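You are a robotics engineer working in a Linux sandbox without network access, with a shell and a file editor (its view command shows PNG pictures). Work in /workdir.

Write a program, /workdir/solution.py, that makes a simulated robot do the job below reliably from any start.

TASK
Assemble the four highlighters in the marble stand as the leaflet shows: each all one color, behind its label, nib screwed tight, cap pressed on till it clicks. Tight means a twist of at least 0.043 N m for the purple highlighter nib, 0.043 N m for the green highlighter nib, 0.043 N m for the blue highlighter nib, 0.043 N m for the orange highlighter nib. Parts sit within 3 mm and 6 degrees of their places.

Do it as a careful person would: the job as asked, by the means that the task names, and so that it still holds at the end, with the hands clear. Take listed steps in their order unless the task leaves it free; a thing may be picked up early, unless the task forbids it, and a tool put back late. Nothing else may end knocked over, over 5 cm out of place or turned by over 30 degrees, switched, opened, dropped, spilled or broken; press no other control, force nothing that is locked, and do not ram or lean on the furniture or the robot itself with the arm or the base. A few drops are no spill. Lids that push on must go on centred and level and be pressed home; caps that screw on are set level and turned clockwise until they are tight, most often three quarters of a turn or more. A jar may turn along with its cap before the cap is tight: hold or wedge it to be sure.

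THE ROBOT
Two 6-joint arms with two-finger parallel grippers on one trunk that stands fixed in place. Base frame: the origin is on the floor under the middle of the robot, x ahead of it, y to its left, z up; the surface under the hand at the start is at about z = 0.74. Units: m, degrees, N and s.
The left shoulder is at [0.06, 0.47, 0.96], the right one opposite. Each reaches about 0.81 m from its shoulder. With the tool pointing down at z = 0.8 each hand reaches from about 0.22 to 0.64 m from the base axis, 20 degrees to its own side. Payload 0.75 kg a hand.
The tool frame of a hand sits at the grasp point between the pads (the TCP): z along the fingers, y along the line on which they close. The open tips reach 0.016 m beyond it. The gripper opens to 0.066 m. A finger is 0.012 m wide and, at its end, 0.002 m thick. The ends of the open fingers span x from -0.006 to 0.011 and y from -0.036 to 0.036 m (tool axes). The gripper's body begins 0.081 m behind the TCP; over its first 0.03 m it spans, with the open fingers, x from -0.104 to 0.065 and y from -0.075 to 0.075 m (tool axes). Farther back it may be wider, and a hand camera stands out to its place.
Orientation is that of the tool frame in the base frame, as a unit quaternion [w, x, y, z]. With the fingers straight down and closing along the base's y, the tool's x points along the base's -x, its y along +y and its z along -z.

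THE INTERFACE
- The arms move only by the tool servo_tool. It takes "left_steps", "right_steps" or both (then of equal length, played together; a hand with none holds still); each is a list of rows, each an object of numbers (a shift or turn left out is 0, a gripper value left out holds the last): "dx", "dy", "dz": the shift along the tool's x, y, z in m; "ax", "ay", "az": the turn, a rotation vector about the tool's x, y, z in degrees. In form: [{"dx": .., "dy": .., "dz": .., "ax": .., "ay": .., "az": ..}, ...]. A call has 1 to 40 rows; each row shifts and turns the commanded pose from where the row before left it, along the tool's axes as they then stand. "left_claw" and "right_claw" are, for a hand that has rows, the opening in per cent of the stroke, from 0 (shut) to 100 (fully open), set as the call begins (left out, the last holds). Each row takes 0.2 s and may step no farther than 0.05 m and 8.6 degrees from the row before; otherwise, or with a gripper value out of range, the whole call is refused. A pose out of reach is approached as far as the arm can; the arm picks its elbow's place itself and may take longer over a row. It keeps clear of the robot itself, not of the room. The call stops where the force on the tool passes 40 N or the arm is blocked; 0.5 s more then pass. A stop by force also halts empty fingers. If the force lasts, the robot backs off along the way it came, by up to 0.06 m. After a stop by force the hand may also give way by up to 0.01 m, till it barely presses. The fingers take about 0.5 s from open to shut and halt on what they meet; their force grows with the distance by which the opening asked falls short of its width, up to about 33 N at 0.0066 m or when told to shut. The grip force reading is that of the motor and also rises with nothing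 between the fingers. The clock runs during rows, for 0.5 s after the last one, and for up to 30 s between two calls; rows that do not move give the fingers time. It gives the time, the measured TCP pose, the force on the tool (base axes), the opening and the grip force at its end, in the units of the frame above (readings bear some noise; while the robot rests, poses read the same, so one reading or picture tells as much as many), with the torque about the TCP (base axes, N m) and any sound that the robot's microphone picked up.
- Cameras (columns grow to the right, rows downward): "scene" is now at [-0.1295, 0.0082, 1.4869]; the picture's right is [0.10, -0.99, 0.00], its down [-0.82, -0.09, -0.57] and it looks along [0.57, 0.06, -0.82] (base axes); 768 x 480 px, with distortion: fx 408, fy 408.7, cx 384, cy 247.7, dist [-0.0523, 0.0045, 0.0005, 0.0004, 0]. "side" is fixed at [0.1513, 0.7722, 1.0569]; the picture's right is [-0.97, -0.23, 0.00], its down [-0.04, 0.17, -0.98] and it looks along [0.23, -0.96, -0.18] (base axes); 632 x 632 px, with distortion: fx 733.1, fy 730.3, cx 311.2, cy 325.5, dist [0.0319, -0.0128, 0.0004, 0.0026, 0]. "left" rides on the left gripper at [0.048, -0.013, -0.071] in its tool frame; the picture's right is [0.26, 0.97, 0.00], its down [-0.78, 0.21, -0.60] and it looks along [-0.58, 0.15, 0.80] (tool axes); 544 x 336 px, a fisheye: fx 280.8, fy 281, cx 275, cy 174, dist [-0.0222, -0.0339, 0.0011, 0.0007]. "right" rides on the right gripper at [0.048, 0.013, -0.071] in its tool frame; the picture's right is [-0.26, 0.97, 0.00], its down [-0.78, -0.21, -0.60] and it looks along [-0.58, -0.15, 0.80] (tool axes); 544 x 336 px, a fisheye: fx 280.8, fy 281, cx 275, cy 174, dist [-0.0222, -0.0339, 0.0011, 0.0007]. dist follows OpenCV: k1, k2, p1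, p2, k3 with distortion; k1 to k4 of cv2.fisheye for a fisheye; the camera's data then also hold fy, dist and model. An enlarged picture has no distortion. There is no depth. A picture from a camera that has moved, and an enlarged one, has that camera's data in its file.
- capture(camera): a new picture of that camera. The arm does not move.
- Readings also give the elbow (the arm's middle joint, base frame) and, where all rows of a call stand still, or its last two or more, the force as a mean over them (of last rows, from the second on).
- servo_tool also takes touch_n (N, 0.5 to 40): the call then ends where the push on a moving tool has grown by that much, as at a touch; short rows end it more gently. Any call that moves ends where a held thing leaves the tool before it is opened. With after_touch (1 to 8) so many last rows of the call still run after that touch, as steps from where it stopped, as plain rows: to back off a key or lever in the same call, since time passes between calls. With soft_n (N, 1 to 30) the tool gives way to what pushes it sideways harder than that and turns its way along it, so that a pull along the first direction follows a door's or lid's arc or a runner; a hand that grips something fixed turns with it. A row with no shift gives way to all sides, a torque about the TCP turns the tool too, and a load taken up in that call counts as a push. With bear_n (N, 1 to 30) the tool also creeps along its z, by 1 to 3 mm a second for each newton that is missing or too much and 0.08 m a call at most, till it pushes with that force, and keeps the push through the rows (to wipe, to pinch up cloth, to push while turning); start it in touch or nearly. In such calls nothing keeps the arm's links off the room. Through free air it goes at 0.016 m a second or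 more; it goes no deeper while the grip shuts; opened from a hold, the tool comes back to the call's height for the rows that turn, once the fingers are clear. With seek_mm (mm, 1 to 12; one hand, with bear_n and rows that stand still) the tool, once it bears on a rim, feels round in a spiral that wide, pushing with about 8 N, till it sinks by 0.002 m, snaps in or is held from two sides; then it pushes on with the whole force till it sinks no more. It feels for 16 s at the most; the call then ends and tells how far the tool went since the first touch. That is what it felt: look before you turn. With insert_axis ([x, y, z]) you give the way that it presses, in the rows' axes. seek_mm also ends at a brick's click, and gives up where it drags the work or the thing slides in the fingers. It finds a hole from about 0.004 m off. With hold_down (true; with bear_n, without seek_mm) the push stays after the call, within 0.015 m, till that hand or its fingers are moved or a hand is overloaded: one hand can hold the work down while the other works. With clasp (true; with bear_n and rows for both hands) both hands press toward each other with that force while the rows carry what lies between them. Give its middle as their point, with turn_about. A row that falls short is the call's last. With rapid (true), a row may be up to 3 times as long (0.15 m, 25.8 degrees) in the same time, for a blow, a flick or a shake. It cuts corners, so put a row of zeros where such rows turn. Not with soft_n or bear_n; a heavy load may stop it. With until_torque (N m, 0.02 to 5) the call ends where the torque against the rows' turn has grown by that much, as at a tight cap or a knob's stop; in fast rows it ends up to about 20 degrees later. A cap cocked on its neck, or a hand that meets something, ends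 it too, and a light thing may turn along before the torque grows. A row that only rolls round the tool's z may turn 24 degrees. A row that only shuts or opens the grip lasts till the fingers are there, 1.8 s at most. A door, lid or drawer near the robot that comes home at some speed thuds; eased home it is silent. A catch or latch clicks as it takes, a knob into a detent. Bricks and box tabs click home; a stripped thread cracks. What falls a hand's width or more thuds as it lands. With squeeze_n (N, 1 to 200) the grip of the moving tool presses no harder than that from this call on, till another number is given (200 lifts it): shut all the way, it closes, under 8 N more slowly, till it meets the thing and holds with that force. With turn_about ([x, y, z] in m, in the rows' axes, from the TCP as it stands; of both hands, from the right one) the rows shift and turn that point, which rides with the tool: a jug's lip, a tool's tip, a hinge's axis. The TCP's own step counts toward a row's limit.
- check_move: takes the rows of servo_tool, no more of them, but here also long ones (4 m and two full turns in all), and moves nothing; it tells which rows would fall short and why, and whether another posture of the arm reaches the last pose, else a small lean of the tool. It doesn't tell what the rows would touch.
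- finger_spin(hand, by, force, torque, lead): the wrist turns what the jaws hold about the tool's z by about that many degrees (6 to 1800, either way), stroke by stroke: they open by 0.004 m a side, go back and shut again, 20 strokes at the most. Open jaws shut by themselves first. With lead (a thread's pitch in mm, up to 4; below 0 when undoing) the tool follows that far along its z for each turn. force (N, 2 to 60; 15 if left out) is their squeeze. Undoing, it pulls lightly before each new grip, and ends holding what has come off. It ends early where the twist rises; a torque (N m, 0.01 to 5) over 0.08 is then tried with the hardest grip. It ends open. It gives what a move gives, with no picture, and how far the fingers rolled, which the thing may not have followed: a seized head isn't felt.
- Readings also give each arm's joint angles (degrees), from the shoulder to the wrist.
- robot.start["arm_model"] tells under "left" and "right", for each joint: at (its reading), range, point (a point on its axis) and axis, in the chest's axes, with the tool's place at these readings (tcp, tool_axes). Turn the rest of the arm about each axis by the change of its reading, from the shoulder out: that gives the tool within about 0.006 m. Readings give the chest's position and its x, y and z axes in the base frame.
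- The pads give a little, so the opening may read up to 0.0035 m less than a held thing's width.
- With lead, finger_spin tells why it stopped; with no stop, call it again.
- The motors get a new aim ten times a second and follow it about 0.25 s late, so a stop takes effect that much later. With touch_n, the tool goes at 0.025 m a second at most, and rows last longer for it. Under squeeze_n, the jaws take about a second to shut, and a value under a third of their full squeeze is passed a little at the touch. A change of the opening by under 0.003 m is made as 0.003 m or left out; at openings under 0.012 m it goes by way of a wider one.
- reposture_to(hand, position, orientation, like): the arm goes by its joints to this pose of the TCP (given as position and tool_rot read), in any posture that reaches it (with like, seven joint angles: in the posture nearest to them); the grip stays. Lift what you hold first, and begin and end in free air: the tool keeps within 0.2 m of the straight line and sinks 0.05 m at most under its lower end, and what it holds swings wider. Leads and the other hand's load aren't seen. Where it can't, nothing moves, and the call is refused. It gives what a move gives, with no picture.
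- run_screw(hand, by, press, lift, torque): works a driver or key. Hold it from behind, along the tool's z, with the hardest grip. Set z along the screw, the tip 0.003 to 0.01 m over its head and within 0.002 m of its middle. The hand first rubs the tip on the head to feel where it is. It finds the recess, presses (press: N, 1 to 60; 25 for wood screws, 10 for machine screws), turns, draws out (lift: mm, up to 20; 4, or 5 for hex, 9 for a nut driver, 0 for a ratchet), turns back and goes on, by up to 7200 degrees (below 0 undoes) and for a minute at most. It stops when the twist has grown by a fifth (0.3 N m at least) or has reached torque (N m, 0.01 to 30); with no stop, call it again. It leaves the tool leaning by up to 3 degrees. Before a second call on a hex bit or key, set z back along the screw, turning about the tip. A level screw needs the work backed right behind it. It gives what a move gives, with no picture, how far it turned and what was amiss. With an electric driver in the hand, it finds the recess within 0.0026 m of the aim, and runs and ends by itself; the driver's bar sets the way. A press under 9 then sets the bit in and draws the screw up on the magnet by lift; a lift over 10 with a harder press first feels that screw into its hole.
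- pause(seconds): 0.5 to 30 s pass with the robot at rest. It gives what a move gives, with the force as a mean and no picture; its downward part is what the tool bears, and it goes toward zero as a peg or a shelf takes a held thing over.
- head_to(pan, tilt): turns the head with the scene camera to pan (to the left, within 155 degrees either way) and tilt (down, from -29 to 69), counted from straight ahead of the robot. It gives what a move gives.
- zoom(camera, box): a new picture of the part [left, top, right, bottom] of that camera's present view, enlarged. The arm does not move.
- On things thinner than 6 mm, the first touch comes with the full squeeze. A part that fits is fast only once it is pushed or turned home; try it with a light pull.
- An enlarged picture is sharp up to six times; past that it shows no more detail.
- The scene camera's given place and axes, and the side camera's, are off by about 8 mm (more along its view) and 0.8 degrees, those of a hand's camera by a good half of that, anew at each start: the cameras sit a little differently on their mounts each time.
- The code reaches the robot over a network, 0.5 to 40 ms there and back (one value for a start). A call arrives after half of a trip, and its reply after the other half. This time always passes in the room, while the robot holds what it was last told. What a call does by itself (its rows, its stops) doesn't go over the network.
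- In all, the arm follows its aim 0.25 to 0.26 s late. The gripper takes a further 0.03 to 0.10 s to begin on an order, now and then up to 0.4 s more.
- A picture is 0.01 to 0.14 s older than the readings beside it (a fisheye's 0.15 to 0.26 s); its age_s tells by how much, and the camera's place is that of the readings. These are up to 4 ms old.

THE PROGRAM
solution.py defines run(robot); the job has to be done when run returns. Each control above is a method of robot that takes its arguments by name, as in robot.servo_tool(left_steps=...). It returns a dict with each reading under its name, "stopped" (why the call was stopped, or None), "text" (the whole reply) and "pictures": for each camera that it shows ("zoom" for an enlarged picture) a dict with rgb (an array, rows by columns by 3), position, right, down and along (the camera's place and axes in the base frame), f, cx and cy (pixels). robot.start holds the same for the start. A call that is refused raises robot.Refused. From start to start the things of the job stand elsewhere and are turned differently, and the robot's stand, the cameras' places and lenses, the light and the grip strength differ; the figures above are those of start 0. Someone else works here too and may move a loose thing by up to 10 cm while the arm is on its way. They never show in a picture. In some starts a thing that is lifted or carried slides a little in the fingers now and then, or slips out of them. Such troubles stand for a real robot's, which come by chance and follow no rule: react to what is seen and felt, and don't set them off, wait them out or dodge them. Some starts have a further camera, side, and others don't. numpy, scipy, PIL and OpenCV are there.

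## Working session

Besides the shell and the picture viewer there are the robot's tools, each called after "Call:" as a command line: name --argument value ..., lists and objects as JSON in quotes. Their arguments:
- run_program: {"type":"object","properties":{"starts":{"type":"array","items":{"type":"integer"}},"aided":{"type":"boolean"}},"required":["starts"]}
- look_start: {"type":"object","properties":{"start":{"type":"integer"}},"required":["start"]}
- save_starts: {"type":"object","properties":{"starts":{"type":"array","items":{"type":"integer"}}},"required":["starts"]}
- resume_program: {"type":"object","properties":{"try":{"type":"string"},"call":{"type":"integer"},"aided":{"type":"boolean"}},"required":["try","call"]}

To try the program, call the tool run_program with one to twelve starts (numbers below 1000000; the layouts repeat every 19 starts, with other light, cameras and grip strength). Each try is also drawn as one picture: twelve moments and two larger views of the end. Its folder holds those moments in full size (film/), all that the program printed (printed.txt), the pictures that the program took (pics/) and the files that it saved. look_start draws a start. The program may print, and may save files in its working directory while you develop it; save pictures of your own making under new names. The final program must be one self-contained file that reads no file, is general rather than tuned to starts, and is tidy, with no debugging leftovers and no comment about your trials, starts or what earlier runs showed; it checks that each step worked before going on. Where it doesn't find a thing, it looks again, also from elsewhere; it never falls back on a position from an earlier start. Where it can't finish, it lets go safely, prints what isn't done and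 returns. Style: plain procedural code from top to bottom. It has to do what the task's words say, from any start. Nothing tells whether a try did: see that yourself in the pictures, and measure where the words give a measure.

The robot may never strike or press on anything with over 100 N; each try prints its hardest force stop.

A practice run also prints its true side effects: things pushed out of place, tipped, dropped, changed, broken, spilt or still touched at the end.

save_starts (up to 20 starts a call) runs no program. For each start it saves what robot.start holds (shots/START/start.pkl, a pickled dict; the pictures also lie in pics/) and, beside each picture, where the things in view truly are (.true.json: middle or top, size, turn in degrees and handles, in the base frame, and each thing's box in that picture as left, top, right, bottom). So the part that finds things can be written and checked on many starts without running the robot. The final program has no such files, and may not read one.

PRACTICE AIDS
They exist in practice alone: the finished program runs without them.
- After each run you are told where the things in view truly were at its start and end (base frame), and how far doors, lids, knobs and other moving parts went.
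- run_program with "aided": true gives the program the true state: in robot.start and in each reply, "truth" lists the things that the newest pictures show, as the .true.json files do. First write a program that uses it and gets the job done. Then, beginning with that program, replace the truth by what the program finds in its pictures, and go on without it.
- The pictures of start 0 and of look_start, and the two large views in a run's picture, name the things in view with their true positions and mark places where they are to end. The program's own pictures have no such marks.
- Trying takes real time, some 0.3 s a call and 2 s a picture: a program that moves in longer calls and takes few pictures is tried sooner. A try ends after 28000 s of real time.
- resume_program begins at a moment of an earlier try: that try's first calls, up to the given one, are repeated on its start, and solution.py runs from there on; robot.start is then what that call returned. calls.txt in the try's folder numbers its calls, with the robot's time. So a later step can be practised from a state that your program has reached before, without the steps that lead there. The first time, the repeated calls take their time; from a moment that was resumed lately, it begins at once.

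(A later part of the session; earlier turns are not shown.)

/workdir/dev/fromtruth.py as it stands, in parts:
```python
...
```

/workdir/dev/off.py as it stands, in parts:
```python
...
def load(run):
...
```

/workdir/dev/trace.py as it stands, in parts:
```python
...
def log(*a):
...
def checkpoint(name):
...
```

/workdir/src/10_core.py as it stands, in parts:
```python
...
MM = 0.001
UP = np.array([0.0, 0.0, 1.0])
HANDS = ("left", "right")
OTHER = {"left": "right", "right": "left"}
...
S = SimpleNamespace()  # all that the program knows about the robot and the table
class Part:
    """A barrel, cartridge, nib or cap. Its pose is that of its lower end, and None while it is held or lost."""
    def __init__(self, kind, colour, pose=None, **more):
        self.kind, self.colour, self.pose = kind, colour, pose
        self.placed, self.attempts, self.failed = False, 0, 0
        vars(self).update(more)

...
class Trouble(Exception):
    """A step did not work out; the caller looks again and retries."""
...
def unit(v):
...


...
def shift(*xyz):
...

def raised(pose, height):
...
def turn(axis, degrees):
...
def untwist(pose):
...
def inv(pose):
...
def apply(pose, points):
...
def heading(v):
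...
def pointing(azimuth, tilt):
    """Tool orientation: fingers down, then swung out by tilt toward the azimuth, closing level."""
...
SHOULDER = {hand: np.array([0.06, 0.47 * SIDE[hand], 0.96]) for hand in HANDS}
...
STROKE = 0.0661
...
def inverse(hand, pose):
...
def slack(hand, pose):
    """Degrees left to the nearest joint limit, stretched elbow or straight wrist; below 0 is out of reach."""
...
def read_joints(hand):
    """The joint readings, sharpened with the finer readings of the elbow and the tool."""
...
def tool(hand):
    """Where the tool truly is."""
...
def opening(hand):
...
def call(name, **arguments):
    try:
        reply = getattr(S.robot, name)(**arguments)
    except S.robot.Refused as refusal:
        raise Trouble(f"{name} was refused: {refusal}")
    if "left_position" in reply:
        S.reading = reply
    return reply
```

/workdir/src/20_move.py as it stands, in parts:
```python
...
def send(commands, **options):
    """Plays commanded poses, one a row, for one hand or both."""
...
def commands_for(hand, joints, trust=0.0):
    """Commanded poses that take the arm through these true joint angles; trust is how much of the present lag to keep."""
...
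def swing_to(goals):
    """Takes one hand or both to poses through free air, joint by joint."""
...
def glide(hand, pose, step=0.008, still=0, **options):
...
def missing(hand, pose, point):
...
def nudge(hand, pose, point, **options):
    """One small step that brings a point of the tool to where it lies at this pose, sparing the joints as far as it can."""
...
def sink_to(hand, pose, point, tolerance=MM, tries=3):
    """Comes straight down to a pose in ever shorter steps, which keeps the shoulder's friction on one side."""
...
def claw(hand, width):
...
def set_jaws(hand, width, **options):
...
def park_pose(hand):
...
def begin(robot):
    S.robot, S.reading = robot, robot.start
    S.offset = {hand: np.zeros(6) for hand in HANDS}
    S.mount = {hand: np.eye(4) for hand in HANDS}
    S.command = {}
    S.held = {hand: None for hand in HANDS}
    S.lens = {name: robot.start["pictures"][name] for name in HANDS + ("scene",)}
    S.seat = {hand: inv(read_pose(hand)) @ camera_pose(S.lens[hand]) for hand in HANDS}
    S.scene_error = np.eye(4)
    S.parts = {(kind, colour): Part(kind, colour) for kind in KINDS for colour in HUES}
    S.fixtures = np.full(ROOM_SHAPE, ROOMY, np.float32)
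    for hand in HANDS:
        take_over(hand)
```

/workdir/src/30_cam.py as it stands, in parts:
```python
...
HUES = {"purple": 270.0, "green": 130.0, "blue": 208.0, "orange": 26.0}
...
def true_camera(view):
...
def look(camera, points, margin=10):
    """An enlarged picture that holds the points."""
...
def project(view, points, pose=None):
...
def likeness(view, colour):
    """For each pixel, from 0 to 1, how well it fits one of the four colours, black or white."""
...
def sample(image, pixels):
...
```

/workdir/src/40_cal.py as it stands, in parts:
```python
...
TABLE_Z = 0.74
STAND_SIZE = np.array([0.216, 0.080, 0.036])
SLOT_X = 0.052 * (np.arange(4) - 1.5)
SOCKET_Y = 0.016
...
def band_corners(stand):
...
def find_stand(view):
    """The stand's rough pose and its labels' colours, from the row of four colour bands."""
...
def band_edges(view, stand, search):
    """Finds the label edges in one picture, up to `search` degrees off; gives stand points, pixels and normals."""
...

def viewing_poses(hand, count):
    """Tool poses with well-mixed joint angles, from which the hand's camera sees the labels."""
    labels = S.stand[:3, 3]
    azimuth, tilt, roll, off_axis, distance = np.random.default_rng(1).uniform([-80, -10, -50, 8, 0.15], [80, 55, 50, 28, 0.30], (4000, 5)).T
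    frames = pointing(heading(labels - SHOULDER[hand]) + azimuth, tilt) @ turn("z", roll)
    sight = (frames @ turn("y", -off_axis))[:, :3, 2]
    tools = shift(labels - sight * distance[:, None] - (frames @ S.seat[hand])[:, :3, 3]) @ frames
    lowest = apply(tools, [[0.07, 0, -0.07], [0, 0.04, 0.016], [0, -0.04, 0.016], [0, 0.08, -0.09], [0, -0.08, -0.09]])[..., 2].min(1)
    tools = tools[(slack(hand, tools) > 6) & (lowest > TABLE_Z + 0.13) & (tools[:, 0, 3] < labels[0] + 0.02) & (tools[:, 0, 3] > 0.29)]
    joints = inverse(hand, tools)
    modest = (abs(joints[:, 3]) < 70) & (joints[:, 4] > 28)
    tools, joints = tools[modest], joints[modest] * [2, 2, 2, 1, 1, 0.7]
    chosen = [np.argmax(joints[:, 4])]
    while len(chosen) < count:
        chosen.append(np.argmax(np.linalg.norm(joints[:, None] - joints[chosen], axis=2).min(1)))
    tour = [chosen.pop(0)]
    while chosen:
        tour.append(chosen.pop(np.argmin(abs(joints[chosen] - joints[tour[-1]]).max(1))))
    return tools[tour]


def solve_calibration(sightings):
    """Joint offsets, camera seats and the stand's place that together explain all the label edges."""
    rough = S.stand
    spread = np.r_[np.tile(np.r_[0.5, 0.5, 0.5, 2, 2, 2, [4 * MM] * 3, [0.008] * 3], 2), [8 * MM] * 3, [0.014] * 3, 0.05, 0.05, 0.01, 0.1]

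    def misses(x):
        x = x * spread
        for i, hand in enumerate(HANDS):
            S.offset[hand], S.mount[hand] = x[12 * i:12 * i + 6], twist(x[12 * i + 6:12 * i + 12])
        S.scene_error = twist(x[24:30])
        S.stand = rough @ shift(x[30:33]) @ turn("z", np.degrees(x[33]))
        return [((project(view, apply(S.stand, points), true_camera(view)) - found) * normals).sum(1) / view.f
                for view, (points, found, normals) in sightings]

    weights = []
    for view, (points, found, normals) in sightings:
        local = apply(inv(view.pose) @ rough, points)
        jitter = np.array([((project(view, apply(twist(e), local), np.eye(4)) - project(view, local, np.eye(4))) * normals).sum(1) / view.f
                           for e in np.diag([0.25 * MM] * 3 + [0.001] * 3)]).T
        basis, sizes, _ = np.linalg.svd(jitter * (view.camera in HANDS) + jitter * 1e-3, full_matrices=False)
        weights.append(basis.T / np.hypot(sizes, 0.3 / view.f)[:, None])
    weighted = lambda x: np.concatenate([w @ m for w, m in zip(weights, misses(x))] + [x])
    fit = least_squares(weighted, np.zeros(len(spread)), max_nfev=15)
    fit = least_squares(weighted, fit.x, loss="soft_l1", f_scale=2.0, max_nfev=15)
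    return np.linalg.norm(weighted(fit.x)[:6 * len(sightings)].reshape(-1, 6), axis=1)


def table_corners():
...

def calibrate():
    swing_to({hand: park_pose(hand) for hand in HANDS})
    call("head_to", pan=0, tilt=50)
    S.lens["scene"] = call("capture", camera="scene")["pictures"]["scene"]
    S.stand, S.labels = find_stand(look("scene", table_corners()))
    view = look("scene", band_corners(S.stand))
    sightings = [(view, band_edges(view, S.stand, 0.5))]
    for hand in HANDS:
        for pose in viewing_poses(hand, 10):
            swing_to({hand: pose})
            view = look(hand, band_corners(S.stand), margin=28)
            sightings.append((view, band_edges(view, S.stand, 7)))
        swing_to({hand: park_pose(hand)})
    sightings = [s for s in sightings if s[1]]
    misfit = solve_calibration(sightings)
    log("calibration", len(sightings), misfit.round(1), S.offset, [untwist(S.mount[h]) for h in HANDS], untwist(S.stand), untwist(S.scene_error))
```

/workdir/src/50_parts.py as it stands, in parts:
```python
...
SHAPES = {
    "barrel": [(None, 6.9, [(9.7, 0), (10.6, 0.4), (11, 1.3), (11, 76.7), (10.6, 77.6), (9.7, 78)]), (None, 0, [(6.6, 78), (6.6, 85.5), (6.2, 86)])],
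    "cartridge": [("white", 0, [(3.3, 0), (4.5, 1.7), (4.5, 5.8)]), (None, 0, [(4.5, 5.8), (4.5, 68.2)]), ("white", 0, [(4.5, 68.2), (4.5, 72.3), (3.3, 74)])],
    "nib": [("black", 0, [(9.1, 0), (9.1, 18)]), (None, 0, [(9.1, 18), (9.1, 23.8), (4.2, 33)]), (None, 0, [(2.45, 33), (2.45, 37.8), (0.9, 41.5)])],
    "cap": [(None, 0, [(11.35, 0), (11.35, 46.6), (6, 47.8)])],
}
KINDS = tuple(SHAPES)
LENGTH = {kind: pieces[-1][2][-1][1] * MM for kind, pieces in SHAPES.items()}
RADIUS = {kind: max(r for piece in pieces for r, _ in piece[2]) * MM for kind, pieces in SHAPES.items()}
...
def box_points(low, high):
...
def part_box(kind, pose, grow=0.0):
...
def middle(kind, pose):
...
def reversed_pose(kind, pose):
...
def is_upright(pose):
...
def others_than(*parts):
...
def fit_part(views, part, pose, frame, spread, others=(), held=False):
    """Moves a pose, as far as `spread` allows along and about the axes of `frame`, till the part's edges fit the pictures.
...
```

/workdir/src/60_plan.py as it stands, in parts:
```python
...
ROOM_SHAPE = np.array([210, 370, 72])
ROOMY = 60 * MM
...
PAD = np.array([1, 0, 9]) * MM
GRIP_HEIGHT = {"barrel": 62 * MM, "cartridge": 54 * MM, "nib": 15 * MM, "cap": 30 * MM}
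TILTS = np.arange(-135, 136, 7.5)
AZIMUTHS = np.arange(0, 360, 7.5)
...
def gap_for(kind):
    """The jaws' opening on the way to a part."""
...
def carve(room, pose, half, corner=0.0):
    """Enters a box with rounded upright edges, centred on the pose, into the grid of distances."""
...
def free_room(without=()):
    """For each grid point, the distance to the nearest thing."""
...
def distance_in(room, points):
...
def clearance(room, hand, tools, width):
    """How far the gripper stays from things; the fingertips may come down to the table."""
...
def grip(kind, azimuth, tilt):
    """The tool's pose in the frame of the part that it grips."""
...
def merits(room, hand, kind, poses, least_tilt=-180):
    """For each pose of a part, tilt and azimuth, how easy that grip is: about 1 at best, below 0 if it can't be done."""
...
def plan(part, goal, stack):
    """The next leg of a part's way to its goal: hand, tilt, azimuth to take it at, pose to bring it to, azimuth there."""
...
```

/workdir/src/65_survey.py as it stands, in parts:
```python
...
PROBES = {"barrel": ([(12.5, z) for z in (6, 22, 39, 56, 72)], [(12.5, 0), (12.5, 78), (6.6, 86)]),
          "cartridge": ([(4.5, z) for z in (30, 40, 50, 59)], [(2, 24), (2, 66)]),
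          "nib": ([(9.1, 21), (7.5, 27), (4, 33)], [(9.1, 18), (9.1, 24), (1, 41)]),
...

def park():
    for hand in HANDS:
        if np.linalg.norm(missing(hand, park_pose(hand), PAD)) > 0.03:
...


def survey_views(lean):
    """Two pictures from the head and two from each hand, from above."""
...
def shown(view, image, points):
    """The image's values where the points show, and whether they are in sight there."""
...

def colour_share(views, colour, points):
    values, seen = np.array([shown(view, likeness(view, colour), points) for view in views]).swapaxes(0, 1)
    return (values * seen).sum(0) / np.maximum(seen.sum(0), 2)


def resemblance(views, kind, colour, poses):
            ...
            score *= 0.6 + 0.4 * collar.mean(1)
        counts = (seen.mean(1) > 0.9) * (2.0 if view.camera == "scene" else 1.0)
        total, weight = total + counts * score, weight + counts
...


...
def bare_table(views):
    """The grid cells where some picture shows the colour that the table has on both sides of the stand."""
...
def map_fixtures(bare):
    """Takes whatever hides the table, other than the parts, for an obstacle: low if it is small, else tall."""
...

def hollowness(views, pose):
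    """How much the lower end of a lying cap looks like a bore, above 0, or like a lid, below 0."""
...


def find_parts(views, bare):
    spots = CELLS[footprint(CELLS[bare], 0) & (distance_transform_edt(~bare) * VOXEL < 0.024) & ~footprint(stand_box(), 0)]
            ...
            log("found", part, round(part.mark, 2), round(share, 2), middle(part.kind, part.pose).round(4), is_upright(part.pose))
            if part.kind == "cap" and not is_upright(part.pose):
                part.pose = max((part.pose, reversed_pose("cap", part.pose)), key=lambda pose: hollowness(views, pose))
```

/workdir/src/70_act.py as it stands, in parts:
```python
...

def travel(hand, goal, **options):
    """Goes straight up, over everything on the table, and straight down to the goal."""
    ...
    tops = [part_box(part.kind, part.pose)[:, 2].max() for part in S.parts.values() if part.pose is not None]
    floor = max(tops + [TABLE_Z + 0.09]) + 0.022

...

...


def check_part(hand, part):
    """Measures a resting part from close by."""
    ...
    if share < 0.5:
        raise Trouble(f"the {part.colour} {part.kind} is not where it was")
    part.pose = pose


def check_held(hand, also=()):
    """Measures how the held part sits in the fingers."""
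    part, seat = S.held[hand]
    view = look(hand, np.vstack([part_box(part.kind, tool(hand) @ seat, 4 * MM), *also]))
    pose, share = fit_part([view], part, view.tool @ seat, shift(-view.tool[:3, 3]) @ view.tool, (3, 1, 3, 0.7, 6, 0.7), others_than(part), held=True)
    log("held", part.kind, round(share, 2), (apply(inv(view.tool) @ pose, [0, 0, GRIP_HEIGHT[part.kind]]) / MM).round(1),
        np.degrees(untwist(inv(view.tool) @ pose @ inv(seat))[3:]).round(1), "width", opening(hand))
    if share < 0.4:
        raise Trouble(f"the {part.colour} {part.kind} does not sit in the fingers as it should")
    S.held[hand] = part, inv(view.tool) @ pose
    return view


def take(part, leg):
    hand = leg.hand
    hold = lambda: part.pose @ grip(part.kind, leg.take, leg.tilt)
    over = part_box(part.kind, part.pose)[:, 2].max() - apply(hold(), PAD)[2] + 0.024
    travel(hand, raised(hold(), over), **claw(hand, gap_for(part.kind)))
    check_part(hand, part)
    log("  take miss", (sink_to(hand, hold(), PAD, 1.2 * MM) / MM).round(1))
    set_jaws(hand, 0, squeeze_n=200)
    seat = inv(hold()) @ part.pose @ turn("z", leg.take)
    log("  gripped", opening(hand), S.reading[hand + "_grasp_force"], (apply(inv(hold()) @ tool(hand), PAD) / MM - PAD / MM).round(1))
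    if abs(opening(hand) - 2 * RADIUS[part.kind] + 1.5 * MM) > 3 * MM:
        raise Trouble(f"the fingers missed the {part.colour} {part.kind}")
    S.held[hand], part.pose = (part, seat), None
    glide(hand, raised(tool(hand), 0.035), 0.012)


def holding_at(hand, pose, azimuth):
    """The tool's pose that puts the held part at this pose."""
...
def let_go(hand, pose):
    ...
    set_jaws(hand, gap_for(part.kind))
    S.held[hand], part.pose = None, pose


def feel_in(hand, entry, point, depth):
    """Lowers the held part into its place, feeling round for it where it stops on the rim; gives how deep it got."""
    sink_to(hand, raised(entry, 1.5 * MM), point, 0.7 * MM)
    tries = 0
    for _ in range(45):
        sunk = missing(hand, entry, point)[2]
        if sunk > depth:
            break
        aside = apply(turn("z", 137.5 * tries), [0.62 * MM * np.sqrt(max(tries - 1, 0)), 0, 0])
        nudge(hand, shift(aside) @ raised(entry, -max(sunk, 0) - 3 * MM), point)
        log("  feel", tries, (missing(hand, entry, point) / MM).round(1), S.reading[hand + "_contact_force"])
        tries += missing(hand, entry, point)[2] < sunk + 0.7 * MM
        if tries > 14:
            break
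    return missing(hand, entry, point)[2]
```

View /workdir/view/a.png

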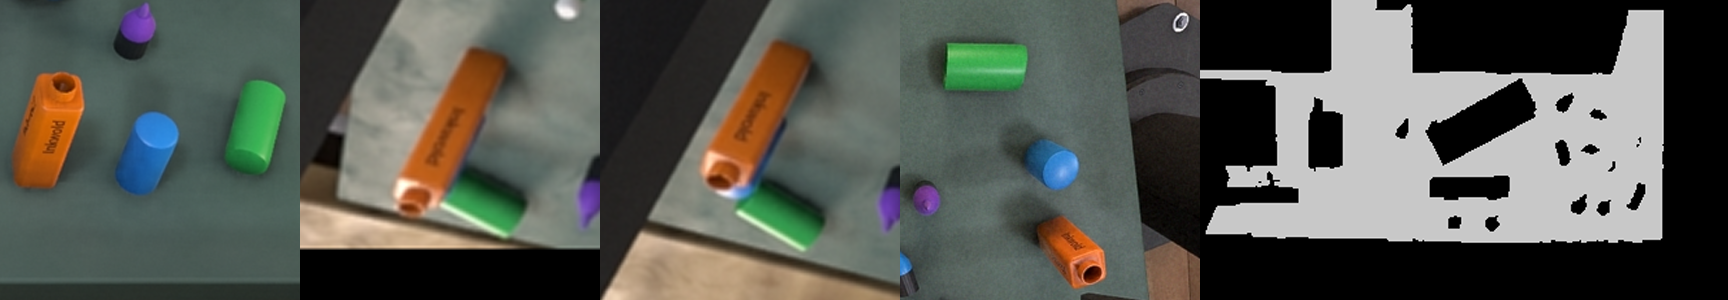

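```bash
cd /workdir; python3 - <<'E'
p='src/10_core.py'; s=open(p).read()
s=s.replace("self.placed, self.attempts, self.failed = False, 0, 0","self.placed = self.done = False\n        self.attempts = self.failed = self.turned = 0")
s=s.replace("""        S.reading = reply
    return reply""","""        S.reading = reply
        S.heard += str(reply.get("heard") or "")
    return reply""")
open(p,'w').write(s)

p='src/20_move.py'; s=open(p).read()
s=s.replace("S.robot, S.reading = robot, robot.start","S.robot, S.reading, S.heard = robot, robot.start, \"\"")
s=s.replace("    S.scene_error = np.eye(4)\n","    S.scene_error, S.stand = np.eye(4), None\n")
open(p,'w').write(s)

p='src/40_cal.py'; s=open(p).read()
a=s.index('def viewing_poses'); b=s.index('    chosen = [np.argmax')
s=s[:a]+'''def outlooks(hand, target):
    """Tool poses high over the table from which the hand's camera sees the target."""
    azimuth, tilt, roll, off_axis, distance = np.random.default_rng(1).uniform([-80, -10, -50, 8, 0.15], [80, 55, 50, 28, 0.30], (4000, 5)).T
    frames = pointing(heading(target - SHOULDER[hand]) + azimuth, tilt) @ turn("z", roll)
    sight = (frames @ turn("y", -off_axis))[:, :3, 2]
    tools = shift(target - sight * distance[:, None] - (frames @ S.seat[hand])[:, :3, 3]) @ frames
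    lowest = apply(tools, [[0.07, 0, -0.07], [0, 0.04, 0.016], [0, -0.04, 0.016], [0, 0.08, -0.09], [0, -0.08, -0.09]])[..., 2].min(1)
    tools = tools[(slack(hand, tools) > 6) & (lowest > TABLE_Z + 0.13) & (tools[:, 0, 3] < S.stand[0, 3] + 0.02) & (tools[:, 0, 3] > 0.29)]
    joints = inverse(hand, tools)
    return tools[(abs(joints[:, 3]) < 70) & (joints[:, 4] > 28) & (clearance(S.fixtures, hand, tools, STROKE) > 0.02)]


def viewing_poses(hand, count):
    """A tour of outlooks on the labels, with well-mixed joint angles."""
    tools = outlooks(hand, S.stand[:3, 3])
    joints = inverse(hand, tools) * [2, 2, 2, 1, 1, 0.7]
'''+s[b:]
s=s.replace("[8 * MM] * 3, [0.014] * 3, 0.05, 0.05, 0.01, 0.1]","[8 * MM] * 3, [0.014] * 3, 0.05, 0.05, 0.01, 0.1, [3e-4] * 3]")
s=s.replace("""        return [((project(view, apply(S.stand, points), true_camera(view)) - found) * normals).sum(1) / view.f
""","""        blur = dict(zip(S.lens, x[34:]))  # moves each edge toward its darker side
        return [((project(view, apply(S.stand, points), true_camera(view)) - found) * normals).sum(1) / view.f + blur[view.camera]
""")
a=s.index('def calibrate')
s=s[:a]+'''def calibrate():
    swing_to({hand: park_pose(hand) for hand in HANDS})
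    call("head_to", pan=0, tilt=50)
    S.lens["scene"] = call("capture", camera="scene")["pictures"]["scene"]
    S.stand, S.labels = find_stand(look("scene", table_corners()))
    view = look("scene", band_corners(S.stand))
    sightings = [(view, band_edges(view, S.stand, 0.5))]
    for hand in HANDS:
        for pose in viewing_poses(hand, 10):
            travel(hand, pose, floor=0.135)
            view = look(hand, band_corners(S.stand), margin=28)
            sightings.append((view, band_edges(view, S.stand, 7)))
        travel(hand, park_pose(hand), floor=0.135)
    sightings = [s for s in sightings if s[1]]
    misfit = solve_calibration(sightings)
    log("calibration", len(sightings), misfit.round(1), S.offset, untwist(S.stand))
'''
open(p,'w').write(s)

p='src/65_survey.py'; s=open(p).read()
s=s.replace('''def colour_share(views, colour, points):
    values, seen = np.array([shown(view, likeness(view, colour), points) for view in views]).swapaxes(0, 1)
    return (values * seen).sum(0) / np.maximum(seen.sum(0), 2)
''','''def other_colours(view, colour):
    """For each pixel, whether a part of another colour stands in the way there."""
    if ("not", colour) not in view.maps:
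        view.maps["not", colour] = np.max([likeness(view, other) for other in HUES if other != colour], 0) > 0.6
    return view.maps["not", colour]


def colour_share(views, colour, points):
    values, seen = np.array([shown(view, likeness(view, colour), points) for view in views]).swapaxes(0, 1)
    seen *= ~np.array([shown(view, other_colours(view, colour), points)[0] for view in views])
    return (values * seen).sum(0) / np.maximum(seen.sum(0), 2)
''')
s=s.replace('''        counts = (seen.mean(1) > 0.9) * (2.0''','''        seen &= ~shown(view, other_colours(view, colour), inner)[0]
        counts = (seen.mean(1) > 0.8) * (2.0''')
a=s.index('def hollowness'); b=s.index('def find_parts')
s=s[:a]+s[b:]
a=s.index('            if part.kind == "cap" and not is_upright')
s=s[:a]+'''            part.either_way = part.kind == "cap" and not is_upright(part.pose)


def survey(lean):
    """Finds every loose part, and the free room."""
    views = survey_views(lean)
    for part in S.parts.values():
        if not part.placed:
            part.pose = None
    S.fixtures = np.full(ROOM_SHAPE, ROOMY, np.float32)
    carve(S.fixtures, raised(S.stand, -STAND_SIZE[2] / 2), STAND_SIZE / 2)
    bare = bare_table(views)
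    find_parts(views, bare)
    map_fixtures(bare)
'''
open(p,'w').write(s)

p='src/70_act.py'; s=open(p).read()
s=s.replace("def travel(hand, goal, **options):","def travel(hand, goal, floor=0.112, **options):").replace("floor = max(tops + [TABLE_Z + 0.09]) + 0.022","floor = max([top + 0.022 for top in tops] + [TABLE_Z + floor])")
s=s.replace('f"the {part.colour} {part.kind}','f"{part}').replace('missed the {part.colour} {part.kind}','missed {part}')
s=s.replace('''    part.pose = pose


def check_held''','''    part.pose = pose
    return view


def find_open_end(cap):
    """Looks at one end of a lying cap from close by: the bore is dark under its rim, the lid is even."""
    room, centre, choices = free_room(without=[cap]), middle("cap", cap.pose), []
    for hand in HANDS:
        for pose in outlooks(hand, centre):
            eye = (pose @ S.seat[hand])[:3, 3] - centre
            end = centre + cap.pose[:3, 2] * np.sign(eye @ cap.pose[:3, 2]) * LENGTH["cap"] / 2
            if distance_in(room, end + unit(eye) * np.linspace(0.02, 0.14, 13)[:, None]).min() > 8 * MM:
                choices.append(((abs(eye @ cap.pose[:3, 2]) - LENGTH["cap"] / 2) / (eye @ eye), hand, pose))
    if not choices:
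        raise Trouble(f"no camera can see the ends of {cap}")
    _, hand, pose = max(choices, key=lambda choice: choice[0])
    park([OTHER[hand]])
    travel(hand, pose, **claw(hand, STROKE))
    view = check_part(hand, cap)
    if apply(inv(cap.pose), view.pose[:3, 3])[2] > 0:
        cap.pose = reversed_pose("cap", cap.pose)
    disc = apply(turn("z", np.arange(0, 360, 15)), np.array([[r, 0, 0] for r in (2, 4, 6, 8)]) * MM).reshape(-1, 3)
    light = sample(cv2.GaussianBlur(view.rgb.max(2), (0, 0), 1.5), project(view, apply(cap.pose, disc)))
    log("open end?", cap, np.percentile(light, [5, 25, 50, 75, 95]).round())
    if np.percentile(light, 5) > 0.68 * np.percentile(light, 95):
        cap.pose = reversed_pose("cap", cap.pose)
    cap.either_way = False


def check_held''')
s=s.replace('''    hand = leg.hand
    hold =''','''    hand = leg.hand
    park([OTHER[hand]])
    hold =''')
s=s.replace('''    S.held[hand], part.pose = (part, seat), None
    glide(hand, raised(tool(hand), 0.035), 0.012)''','''    S.held[hand], part.origin, part.pose = (part, seat), (part.pose, leg.take), None
    glide(hand, raised(tool(hand), 0.035), 0.012)''')
s=s.replace('''    S.held[hand], part.pose = None, pose


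def feel_in''','''    S.held[hand], part.pose = None, pose


def rise(hand, part):
    """Lifts the open fingers straight up, off a part."""
    over = part_box(part.kind, part.pose)[:, 2].max() + 0.022 - apply(tool(hand), PAD)[2]
    glide(hand, raised(tool(hand), over), 0.012, still=2)


def put_down(hand, pose, azimuth):
    part, _ = S.held[hand]
    travel(hand, holding_at(hand, raised(pose, 0.022), azimuth))
    check_held(hand)
    log("  put miss", (sink_to(hand, holding_at(hand, raised(pose, -0.7 * MM), azimuth), PAD, 2 * MM, tries=1) / MM).round(1))
    let_go(hand, pose)
    rise(hand, part)
    check_part(hand, part)


def feel_in''')
open(p,'w').write(s)
p='src/65_survey.py'; s=open(p).read()
s=s.replace('''def park():
    for hand in HANDS:''','''def park(hands=HANDS):
    for hand in hands:''')
open(p,'w').write(s)
p='src/50_parts.py'; s=open(p).read()
s=s.replace('''}
KINDS = tuple(SHAPES)''','''    "stub": [(None, 0, [(4.5, 60), (4.5, 68.2)]), ("white", 0, [(4.5, 68.2), (4.5, 72.3), (3.3, 74)])],  # what shows of a cartridge in its barrel
}
KINDS = ("barrel", "cartridge", "nib", "cap")''')
open(p,'w').write(s)
E
cat > src/75_fit.py <<'E'


# ---------------------------------------------------------------- putting the highlighters together

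SOCKET_DEPTH = 28 * MM
# Above the barrel's lower end: where a part's lower end belongs, and where it first meets what is there already.
HOME = {"barrel": 0.0, "cartridge": 26 * MM, "nib": 78 * MM, "cap": 78 * MM}
MOUTH = {"barrel": SOCKET_DEPTH, "cartridge": 86 * MM, "nib": 100 * MM, "cap": 119.5 * MM}
NIB_PLAY, NIB_TURN = 6 * MM, 1080.0
SCREW_GAP, SCREW_SQUEEZE = 30 * MM, 24


def socket_pose(colour):
    return S.stand @ shift(SLOT_X[S.labels.index(colour)], SOCKET_Y, -SOCKET_DEPTH)


def stack_of(colour):
    return [part for part in S.parts.values() if part.colour == colour and part.placed]


def home_of(part):
    """Where the part belongs: upright, and on the axis of its barrel's neck."""
    socket, barrel = socket_pose(part.colour), S.parts["barrel", part.colour]
    if part is barrel:
        return socket
    return shift(np.r_[(apply(barrel.pose, 82 * MM * UP) - socket[:3, 3])[:2], HOME[part.kind]]) @ socket


def neck_box(colour):
    return apply(S.parts["barrel", colour].pose, box_points([-0.015, -0.015, 0.05], [0.015, 0.015, 0.09]))


def check_barrel(view, colour, also=()):
    """Measures a barrel in the stand, and moves what it carries along with it."""
    barrel = S.parts["barrel", colour]
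    pose, share = fit_part([view], barrel, barrel.pose, np.eye(4), (2, 2, 0.4, 1, 1, 2), others_than(barrel) + list(also))
    log("barrel", colour, round(share, 2), (apply(inv(socket_pose(colour)) @ pose, 82 * MM * UP) / MM).round(1))
    if share < 0.45:
        raise Trouble(f"{barrel} is not where it was")
    move = pose @ inv(barrel.pose)
    for part in stack_of(colour):
        part.pose = move @ part.pose


def check_socket(view, colour, azimuth):
    """Makes sure that the dark socket lies below the held barrel."""
    rim = raised(socket_pose(colour), SOCKET_DEPTH) @ turn("z", azimuth)
    inside, outside = (np.median(sample(view.rgb.mean(2), project(view, apply(rim, np.array(points) * MM)))) for points in (
        [(x, y, 0) for x in (-8, -5) for y in (-7, 0, 7)], [(-15, y, 0) for y in (-8, 0, 8)] + [(-6, y, 0) for y in (-16, 16)]))
    log("socket", colour, round(inside / outside, 2))


def hover(hand, part, azimuth):
    """Brings the held part over its place and measures both; gives the tool's pose for each height over home."""
    height = MOUTH[part.kind] - HOME[part.kind] + (0.026 if part.kind == "barrel" else 0.016)
    travel(hand, holding_at(hand, raised(home_of(part), height), azimuth))
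    if part.kind == "barrel":
        check_socket(check_held(hand, [part_box("barrel", socket_pose(part.colour), 8 * MM)[::2] + UP * 0.036]), part.colour, azimuth)
    else:
        view = check_held(hand, [neck_box(part.colour)])
        check_barrel(view, part.colour, [Part(part.kind, part.colour, view.tool @ S.held[hand][1])])
    over_home = holding_at(hand, home_of(part), azimuth)
    return lambda height: raised(over_home, height)


def slide_in(hand, part, azimuth, last):
    """Lowers a barrel or a cartridge into its opening, lets go at the last height and leaves the rest to its weight."""
    at = hover(hand, part, azimuth)
    foot = S.held[hand][1][:3, 3]
    if feel_in(hand, at(MOUTH[part.kind] - HOME[part.kind]), foot, 7 * MM) < 6 * MM:
        raise Trouble(f"{part} did not go in")
    aside = -missing(hand, at(0), foot) * [1, 1, 0]
    miss = sink_to(hand, shift(aside) @ at(last), foot, 2 * MM, tries=1)
    log("  in", (aside / MM).round(1), (miss / MM).round(1), S.reading[hand + "_contact_force"])
    if miss[2] < -6 * MM:
        raise Trouble(f"{part} stuck on its way in")
    part.placed = True
    let_go(hand, home_of(part))


def swing_round(hand, pose, degrees):
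    """Swings the tool round an upright axis; pose gives the tool's pose for each angle."""
    steps = np.linspace(degrees[0], degrees[1], int(abs(degrees[1] - degrees[0]) / 7) + 2)[1:]
    return send({hand: commands_for(hand, inverse(hand, np.array([pose(angle) for angle in steps])))})


def start_nib(hand, nib, azimuth):
    """Sets the nib over the cartridge on to the neck and turns it into the thread."""
    at = hover(hand, nib, azimuth)
    foot = S.held[hand][1][:3, 3]
    if feel_in(hand, at(MOUTH["nib"] - HOME["nib"]), foot, 7 * MM) < 6 * MM or feel_in(hand, at(NIB_PLAY + 2.5 * MM), foot, 2 * MM) < 0.5 * MM:
        raise Trouble(f"{nib} did not go on to the neck")
    nudge(hand, at(NIB_PLAY - 3 * MM), foot)
    log("  seated", (missing(hand, at(0), foot) / MM).round(1), S.reading[hand + "_contact_force"])
    seat, nib.placed, nib.pose = S.held[hand][1], True, raised(home_of(nib), NIB_PLAY)
    S.held[hand] = None
    swing_round(hand, lambda angle: raised(nib.pose, -3 * MM) @ turn("z", angle) @ inv(seat), (azimuth, azimuth - 30))
    nib.turned = 30
    set_jaws(hand, SCREW_GAP)


def screwing_grip(nib):
    """The hand, tilt and span of azimuths that give the longest easy stroke."""
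    room, best = free_room(without=stack_of(nib.colour)), (0, None)
    for hand in HANDS:
        merit = merits(room, hand, "nib", [raised(home_of(nib), 3 * MM)], 7)[0]
        for tilt, row in zip(TILTS, merit):
            for count in range(4, 21) if tilt < 50 else ():
                worst = np.min([np.roll(row, i) for i in range(count + 1)], 0)
                worth = min(worst.max(), 0.45) * count * np.cos(np.radians(tilt)) ** 4
                if worth > best[0]:
                    best = worth, (hand, tilt, AZIMUTHS[worst.argmax()], AZIMUTHS[worst.argmax()] - 7.5 * count)
    if not best[1]:
        raise Trouble(f"no hand has room to turn {nib}")
    return best[1]


def tighten(nib):
    """Screws the nib down stroke by stroke, till the twist rises and the fingers slip round it."""
    hand, tilt, first, last = screwing_grip(nib)
    log("screwing", nib, hand, tilt, first, last)
    at = lambda azimuth, up=0.0: raised(home_of(nib), 3 * MM + up) @ grip("nib", azimuth, tilt)
    park([OTHER[hand]])
    travel(hand, at(first, 0.045), **claw(hand, SCREW_GAP))
    if height_over_home(hand, nib) > NIB_PLAY + 2 * MM:
        raise Trouble(f"{nib} does not sit on its neck")
    free, hard = [], 0
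    while hard < 2 and nib.turned < NIB_TURN + 500:
        sink_to(hand, at(first), PAD, tries=1)
        set_jaws(hand, 0, squeeze_n=SCREW_SQUEEZE)
        if abs(opening(hand) - 2 * RADIUS["nib"] + MM) > 2.5 * MM:
            raise Trouble(f"the fingers missed {nib}")
        azimuth, hard = first, 0
        while azimuth > last and hard < 2:
            step = min(azimuth - last, max(NIB_TURN - 60 - nib.turned, 25))
            swing_round(hand, at, (azimuth, azimuth - step))
            azimuth, nib.turned = azimuth - step, nib.turned + step
            resistance = -np.dot(S.reading[hand + "_moment"], tool(hand)[:3, 2])
            if nib.turned < NIB_TURN - 100:
                free.append(resistance)
            else:
                hard = hard + 1 if resistance > np.median(free or [0.03]) + 0.075 else 0
            log("  stroke", nib.turned, round(resistance, 3), opening(hand), (missing(hand, at(azimuth), PAD) / MM).round(1), S.reading[hand + "_contact_force"])
        set_jaws(hand, SCREW_GAP)
        if hard < 2:
            swing_round(hand, lambda angle: at(angle, 2 * MM), (azimuth, first))
    nib.pose = home_of(nib)
    rise(hand, nib)
    if height_over_home(hand, nib) > 1.0 * MM or hard < 2:
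        nib.turned = NIB_TURN - 90
        raise Trouble(f"{nib} is not tight yet")


def bear_down(hand, pose, point, limit):
    """Pushes down ever harder, keeping a point of the tool on its line, till there is a click or the push is at the limit."""
    S.heard = ""
    for _ in range(22):
        aside = 0.7 * missing(hand, pose, point)
        send({hand: [shift(aside[0], aside[1], -3 * MM) @ S.command[hand]] * 2})
        log("  press", (missing(hand, pose, point) / MM).round(1), S.reading[hand + "_contact_force"], S.heard)
        if S.heard or S.reading[hand + "_contact_force"][2] > limit:
            break
    heard = S.heard
    send({hand: commands_for(hand, [read_joints(hand) + S.offset[hand]])})
    return "snap" in heard or "click" in heard


def press_cap(hand, cap, azimuth):
    at = hover(hand, cap, azimuth)
    foot = S.held[hand][1][:3, 3]
    sink_to(hand, at(26 * MM), foot, 0.7 * MM)
    if feel_in(hand, at(24 * MM), foot, 15 * MM) < 12 * MM:
        raise Trouble(f"{cap} did not go over the nib")
    cap.placed, cap.pose, S.held[hand] = True, home_of(cap), None
    cap.clicked = bear_down(hand, at(0), foot, 26)
    set_jaws(hand, gap_for("cap"))


def push_home(part):
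    """Presses on the top of a part with the shut fingertips."""
    room, choices = free_room(without=stack_of(part.colour)), []
    top = raised(home_of(part), LENGTH[part.kind] + 7 * MM - GRIP_HEIGHT[part.kind])
    for hand in HANDS:
        merit = merits(room, hand, part.kind, [top], 0)[0] - TILTS[:, None] / 60 * (TILTS[:, None] > 0)
        t, a = np.unravel_index(merit.argmax(), merit.shape)
        choices.append((merit.max(), hand, top @ grip(part.kind, AZIMUTHS[a], TILTS[t])))
    _, hand, pose = max(choices, key=lambda choice: choice[0])
    tip = np.array([2.5, 0, 16]) * MM
    pose = shift((top[:3, 3] - apply(pose, tip)) * [1, 1, 0]) @ pose
    park([OTHER[hand]])
    travel(hand, raised(pose, 0.04), **claw(hand, 0 if part.kind != "barrel" else 6 * MM))
    sink_to(hand, raised(pose, 10 * MM), tip, tries=1)
    clicked = bear_down(hand, pose, tip, 30 if part.kind == "cap" else 8)
    glide(hand, raised(pose, 0.02), still=2, **claw(hand, gap_for(part.kind)))
    return hand, clicked


def height_over_home(hand, part):
    """Looks at a part in the stand; tells how much too high it sits."""
    view = look(hand, np.vstack([part_box(part.kind, part.pose, 4 * MM)[1::2], neck_box(part.colour)]))
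    shape = Part("stub" if part.kind == "cartridge" else part.kind, part.colour)
    if part.kind == "barrel":
        pose, share = fit_part([view], part, part.pose, np.eye(4), (0.7, 0.7, 3, 1, 1, 2), others_than(part))
    else:
        check_barrel(view, part.colour)
        others = [other for other in others_than(part) if other.colour != part.colour or other.kind == "barrel"]
        pose, share = fit_part([view], shape, part.pose, np.eye(4), (0.4, 0.4, 4, 1.5, 1.5, 0.1), others)
    height = pose[2, 3] - home_of(part)[2, 3]
    log("home", part, round(share, 2), round(height / MM, 1), ((pose - home_of(part))[:2, 3] / MM).round(1))
    if share < 0.4:
        raise Trouble(f"{part} does not show in its place")
    part.pose = pose
    return height


def bring(part):
    """Takes a loose part to its place, putting it down on the way if it needs another grip or the other hand."""
    for _ in range(4):
        if part.either_way:
            find_open_end(part)
        leg = plan(part, home_of(part), stack_of(part.colour))
        log("LEG", part, {k: v for k, v in vars(leg).items() if k != "pose"}, leg.pose[:3, 3], is_upright(leg.pose))
        take(part, leg)
        if not leg.final:
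            put_down(leg.hand, leg.pose, leg.put)
            continue
        if part.kind == "nib":
            start_nib(leg.hand, part, leg.put)
        elif part.kind == "cap":
            press_cap(leg.hand, part, leg.put)
        else:
            slide_in(leg.hand, part, leg.put, 1.5 * MM if part.kind == "barrel" else 19 * MM)
        rise(leg.hand, part)
        return leg.hand
    raise Trouble(f"{part} does not get nearer to its place")


def assemble(part):
    hand = None if part.placed else bring(part)
    if part.kind == "nib":
        tighten(part)
    elif hand is None or height_over_home(hand, part) > 2 * MM or (part.kind == "cap" and not part.clicked):
        hand, _ = push_home(part)
        if height_over_home(hand, part) > 2 * MM:
            raise Trouble(f"{part} sits too high")
    part.done = True
E
cat > src/80_main.py <<'E'


# ---------------------------------------------------------------- the job

def free_hands():
    """Puts back what a hand still holds, lets go and lifts both hands clear."""
    for hand in HANDS:
        if S.held[hand]:
            part, _ = S.held[hand]
            if opening(hand) > RADIUS[part.kind]:
                pose, azimuth = part.origin
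                travel(hand, holding_at(hand, raised(pose, 0.035), azimuth))
                feel_in(hand, holding_at(hand, raised(pose, 0.022 if part.kind == "cartridge" else 3 * MM), azimuth), PAD, 0.02 if part.kind == "cartridge" else 2 * MM)
            S.held[hand] = None
        set_jaws(hand, max(min(opening(hand) + 12 * MM, STROKE), SCREW_GAP))
        if tool(hand)[2, 3] < TABLE_Z + 0.16:
            glide(hand, raised(tool(hand), TABLE_Z + 0.16 - tool(hand)[2, 3]), 0.015)


def next_part(kind):
    """The part of this kind to go on with: the one that was tried least, and of those the one with the most room."""
    before = KINDS[:KINDS.index(kind)]
    parts = [part for part in S.parts.values() if part.kind == kind and not part.done and part.attempts < 5
             and all(S.parts[other, part.colour].done for other in before)]

    def ease(part):
        if part.pose is None or part.placed:
            return -10 * part.attempts - 5 * (part.pose is None)
        room = free_room(without=[part])
        return min(max(merits(room, hand, kind, [part.pose]).max() for hand in HANDS), 0.9) - 10 * part.attempts + part.pose[2, 2]

    return max(parts, key=ease, default=None)


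def do_job(robot):
    begin(robot)
    calibrate()
    survey(0)
    checkpoint("survey")
    for kind in KINDS:
        while part := next_part(kind):
            try:
                if part.pose is None:
                    raise Trouble(f"{part} was not found")
                assemble(part)
                checkpoint(f"{part.colour}_{kind}")
            except Trouble as trouble:
                print("Trying again:", trouble)
                log("TROUBLE", trouble)
                part.attempts += 1
                free_hands()
                survey(0.04 * (part.attempts % 3 - 1))
                checkpoint(f"{part.colour}_{kind}_{part.attempts}")
    park()
    log("NOT DONE", [str(part) for part in S.parts.values() if not part.done])
E
cat > dev/m0.py <<'E'
def main(robot): do_job(robot)
E
sed -i 's/self.placed = self.done = False/self.placed = self.done = self.either_way = self.clicked = False/' src/10_core.py
sed -i '/^SOCKET_DEPTH=/,$d' dev/fromtruth.py
dev/build.sh dev/m0.py && echo ok; grep -n "heard" runs/02[01]_start0/log.txt | head -3; python3 - <<'E'
import pickle
T=pickle.load(open('/workdir/runs/021_start0/trace.pkl','rb'))
print([ (c[0],c[3].get('heard')) for c in T['calls'] if 'heard' in c[3]][:5], list(T['calls'][-1][3]))
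E
```

```text
ok
[] ['stopped', 'clock', 'left_position', 'left_tool_rot', 'left_contact_force', 'left_mean force', 'left_moment', 'left_width', 'left_grasp_force', 'left_joint angles', 'left_elbow', 'right_position', 'right_tool_rot', 'right_contact_force', 'right_mean force', 'right_moment', 'right_width', 'right_grasp_force', 'right_joint angles', 'right_elbow', "right joints allow a turn about the tool's z of", 'chest position', 'chest axes', 'head pan, tilt']
```

```bash
cd /workdir; python3 - <<'E'
import pickle,glob
for f in sorted(glob.glob('runs/01[5-9]*/trace.pkl')+glob.glob('runs/020*/trace.pkl')):
    T=pickle.load(open(f,'rb'))
    print(f,[ (c[0],c[3].get('heard')) for c in T['calls'] if 'heard' in c[3]][:5])
E
```

```text
runs/015_start0/trace.pkl []
runs/016_start0/trace.pkl []
runs/017_start0/trace.pkl []
runs/018_start0/trace.pkl []
runs/019_start0/trace.pkl [(371, 'snap')]
runs/020_start0/trace.pkl []
```

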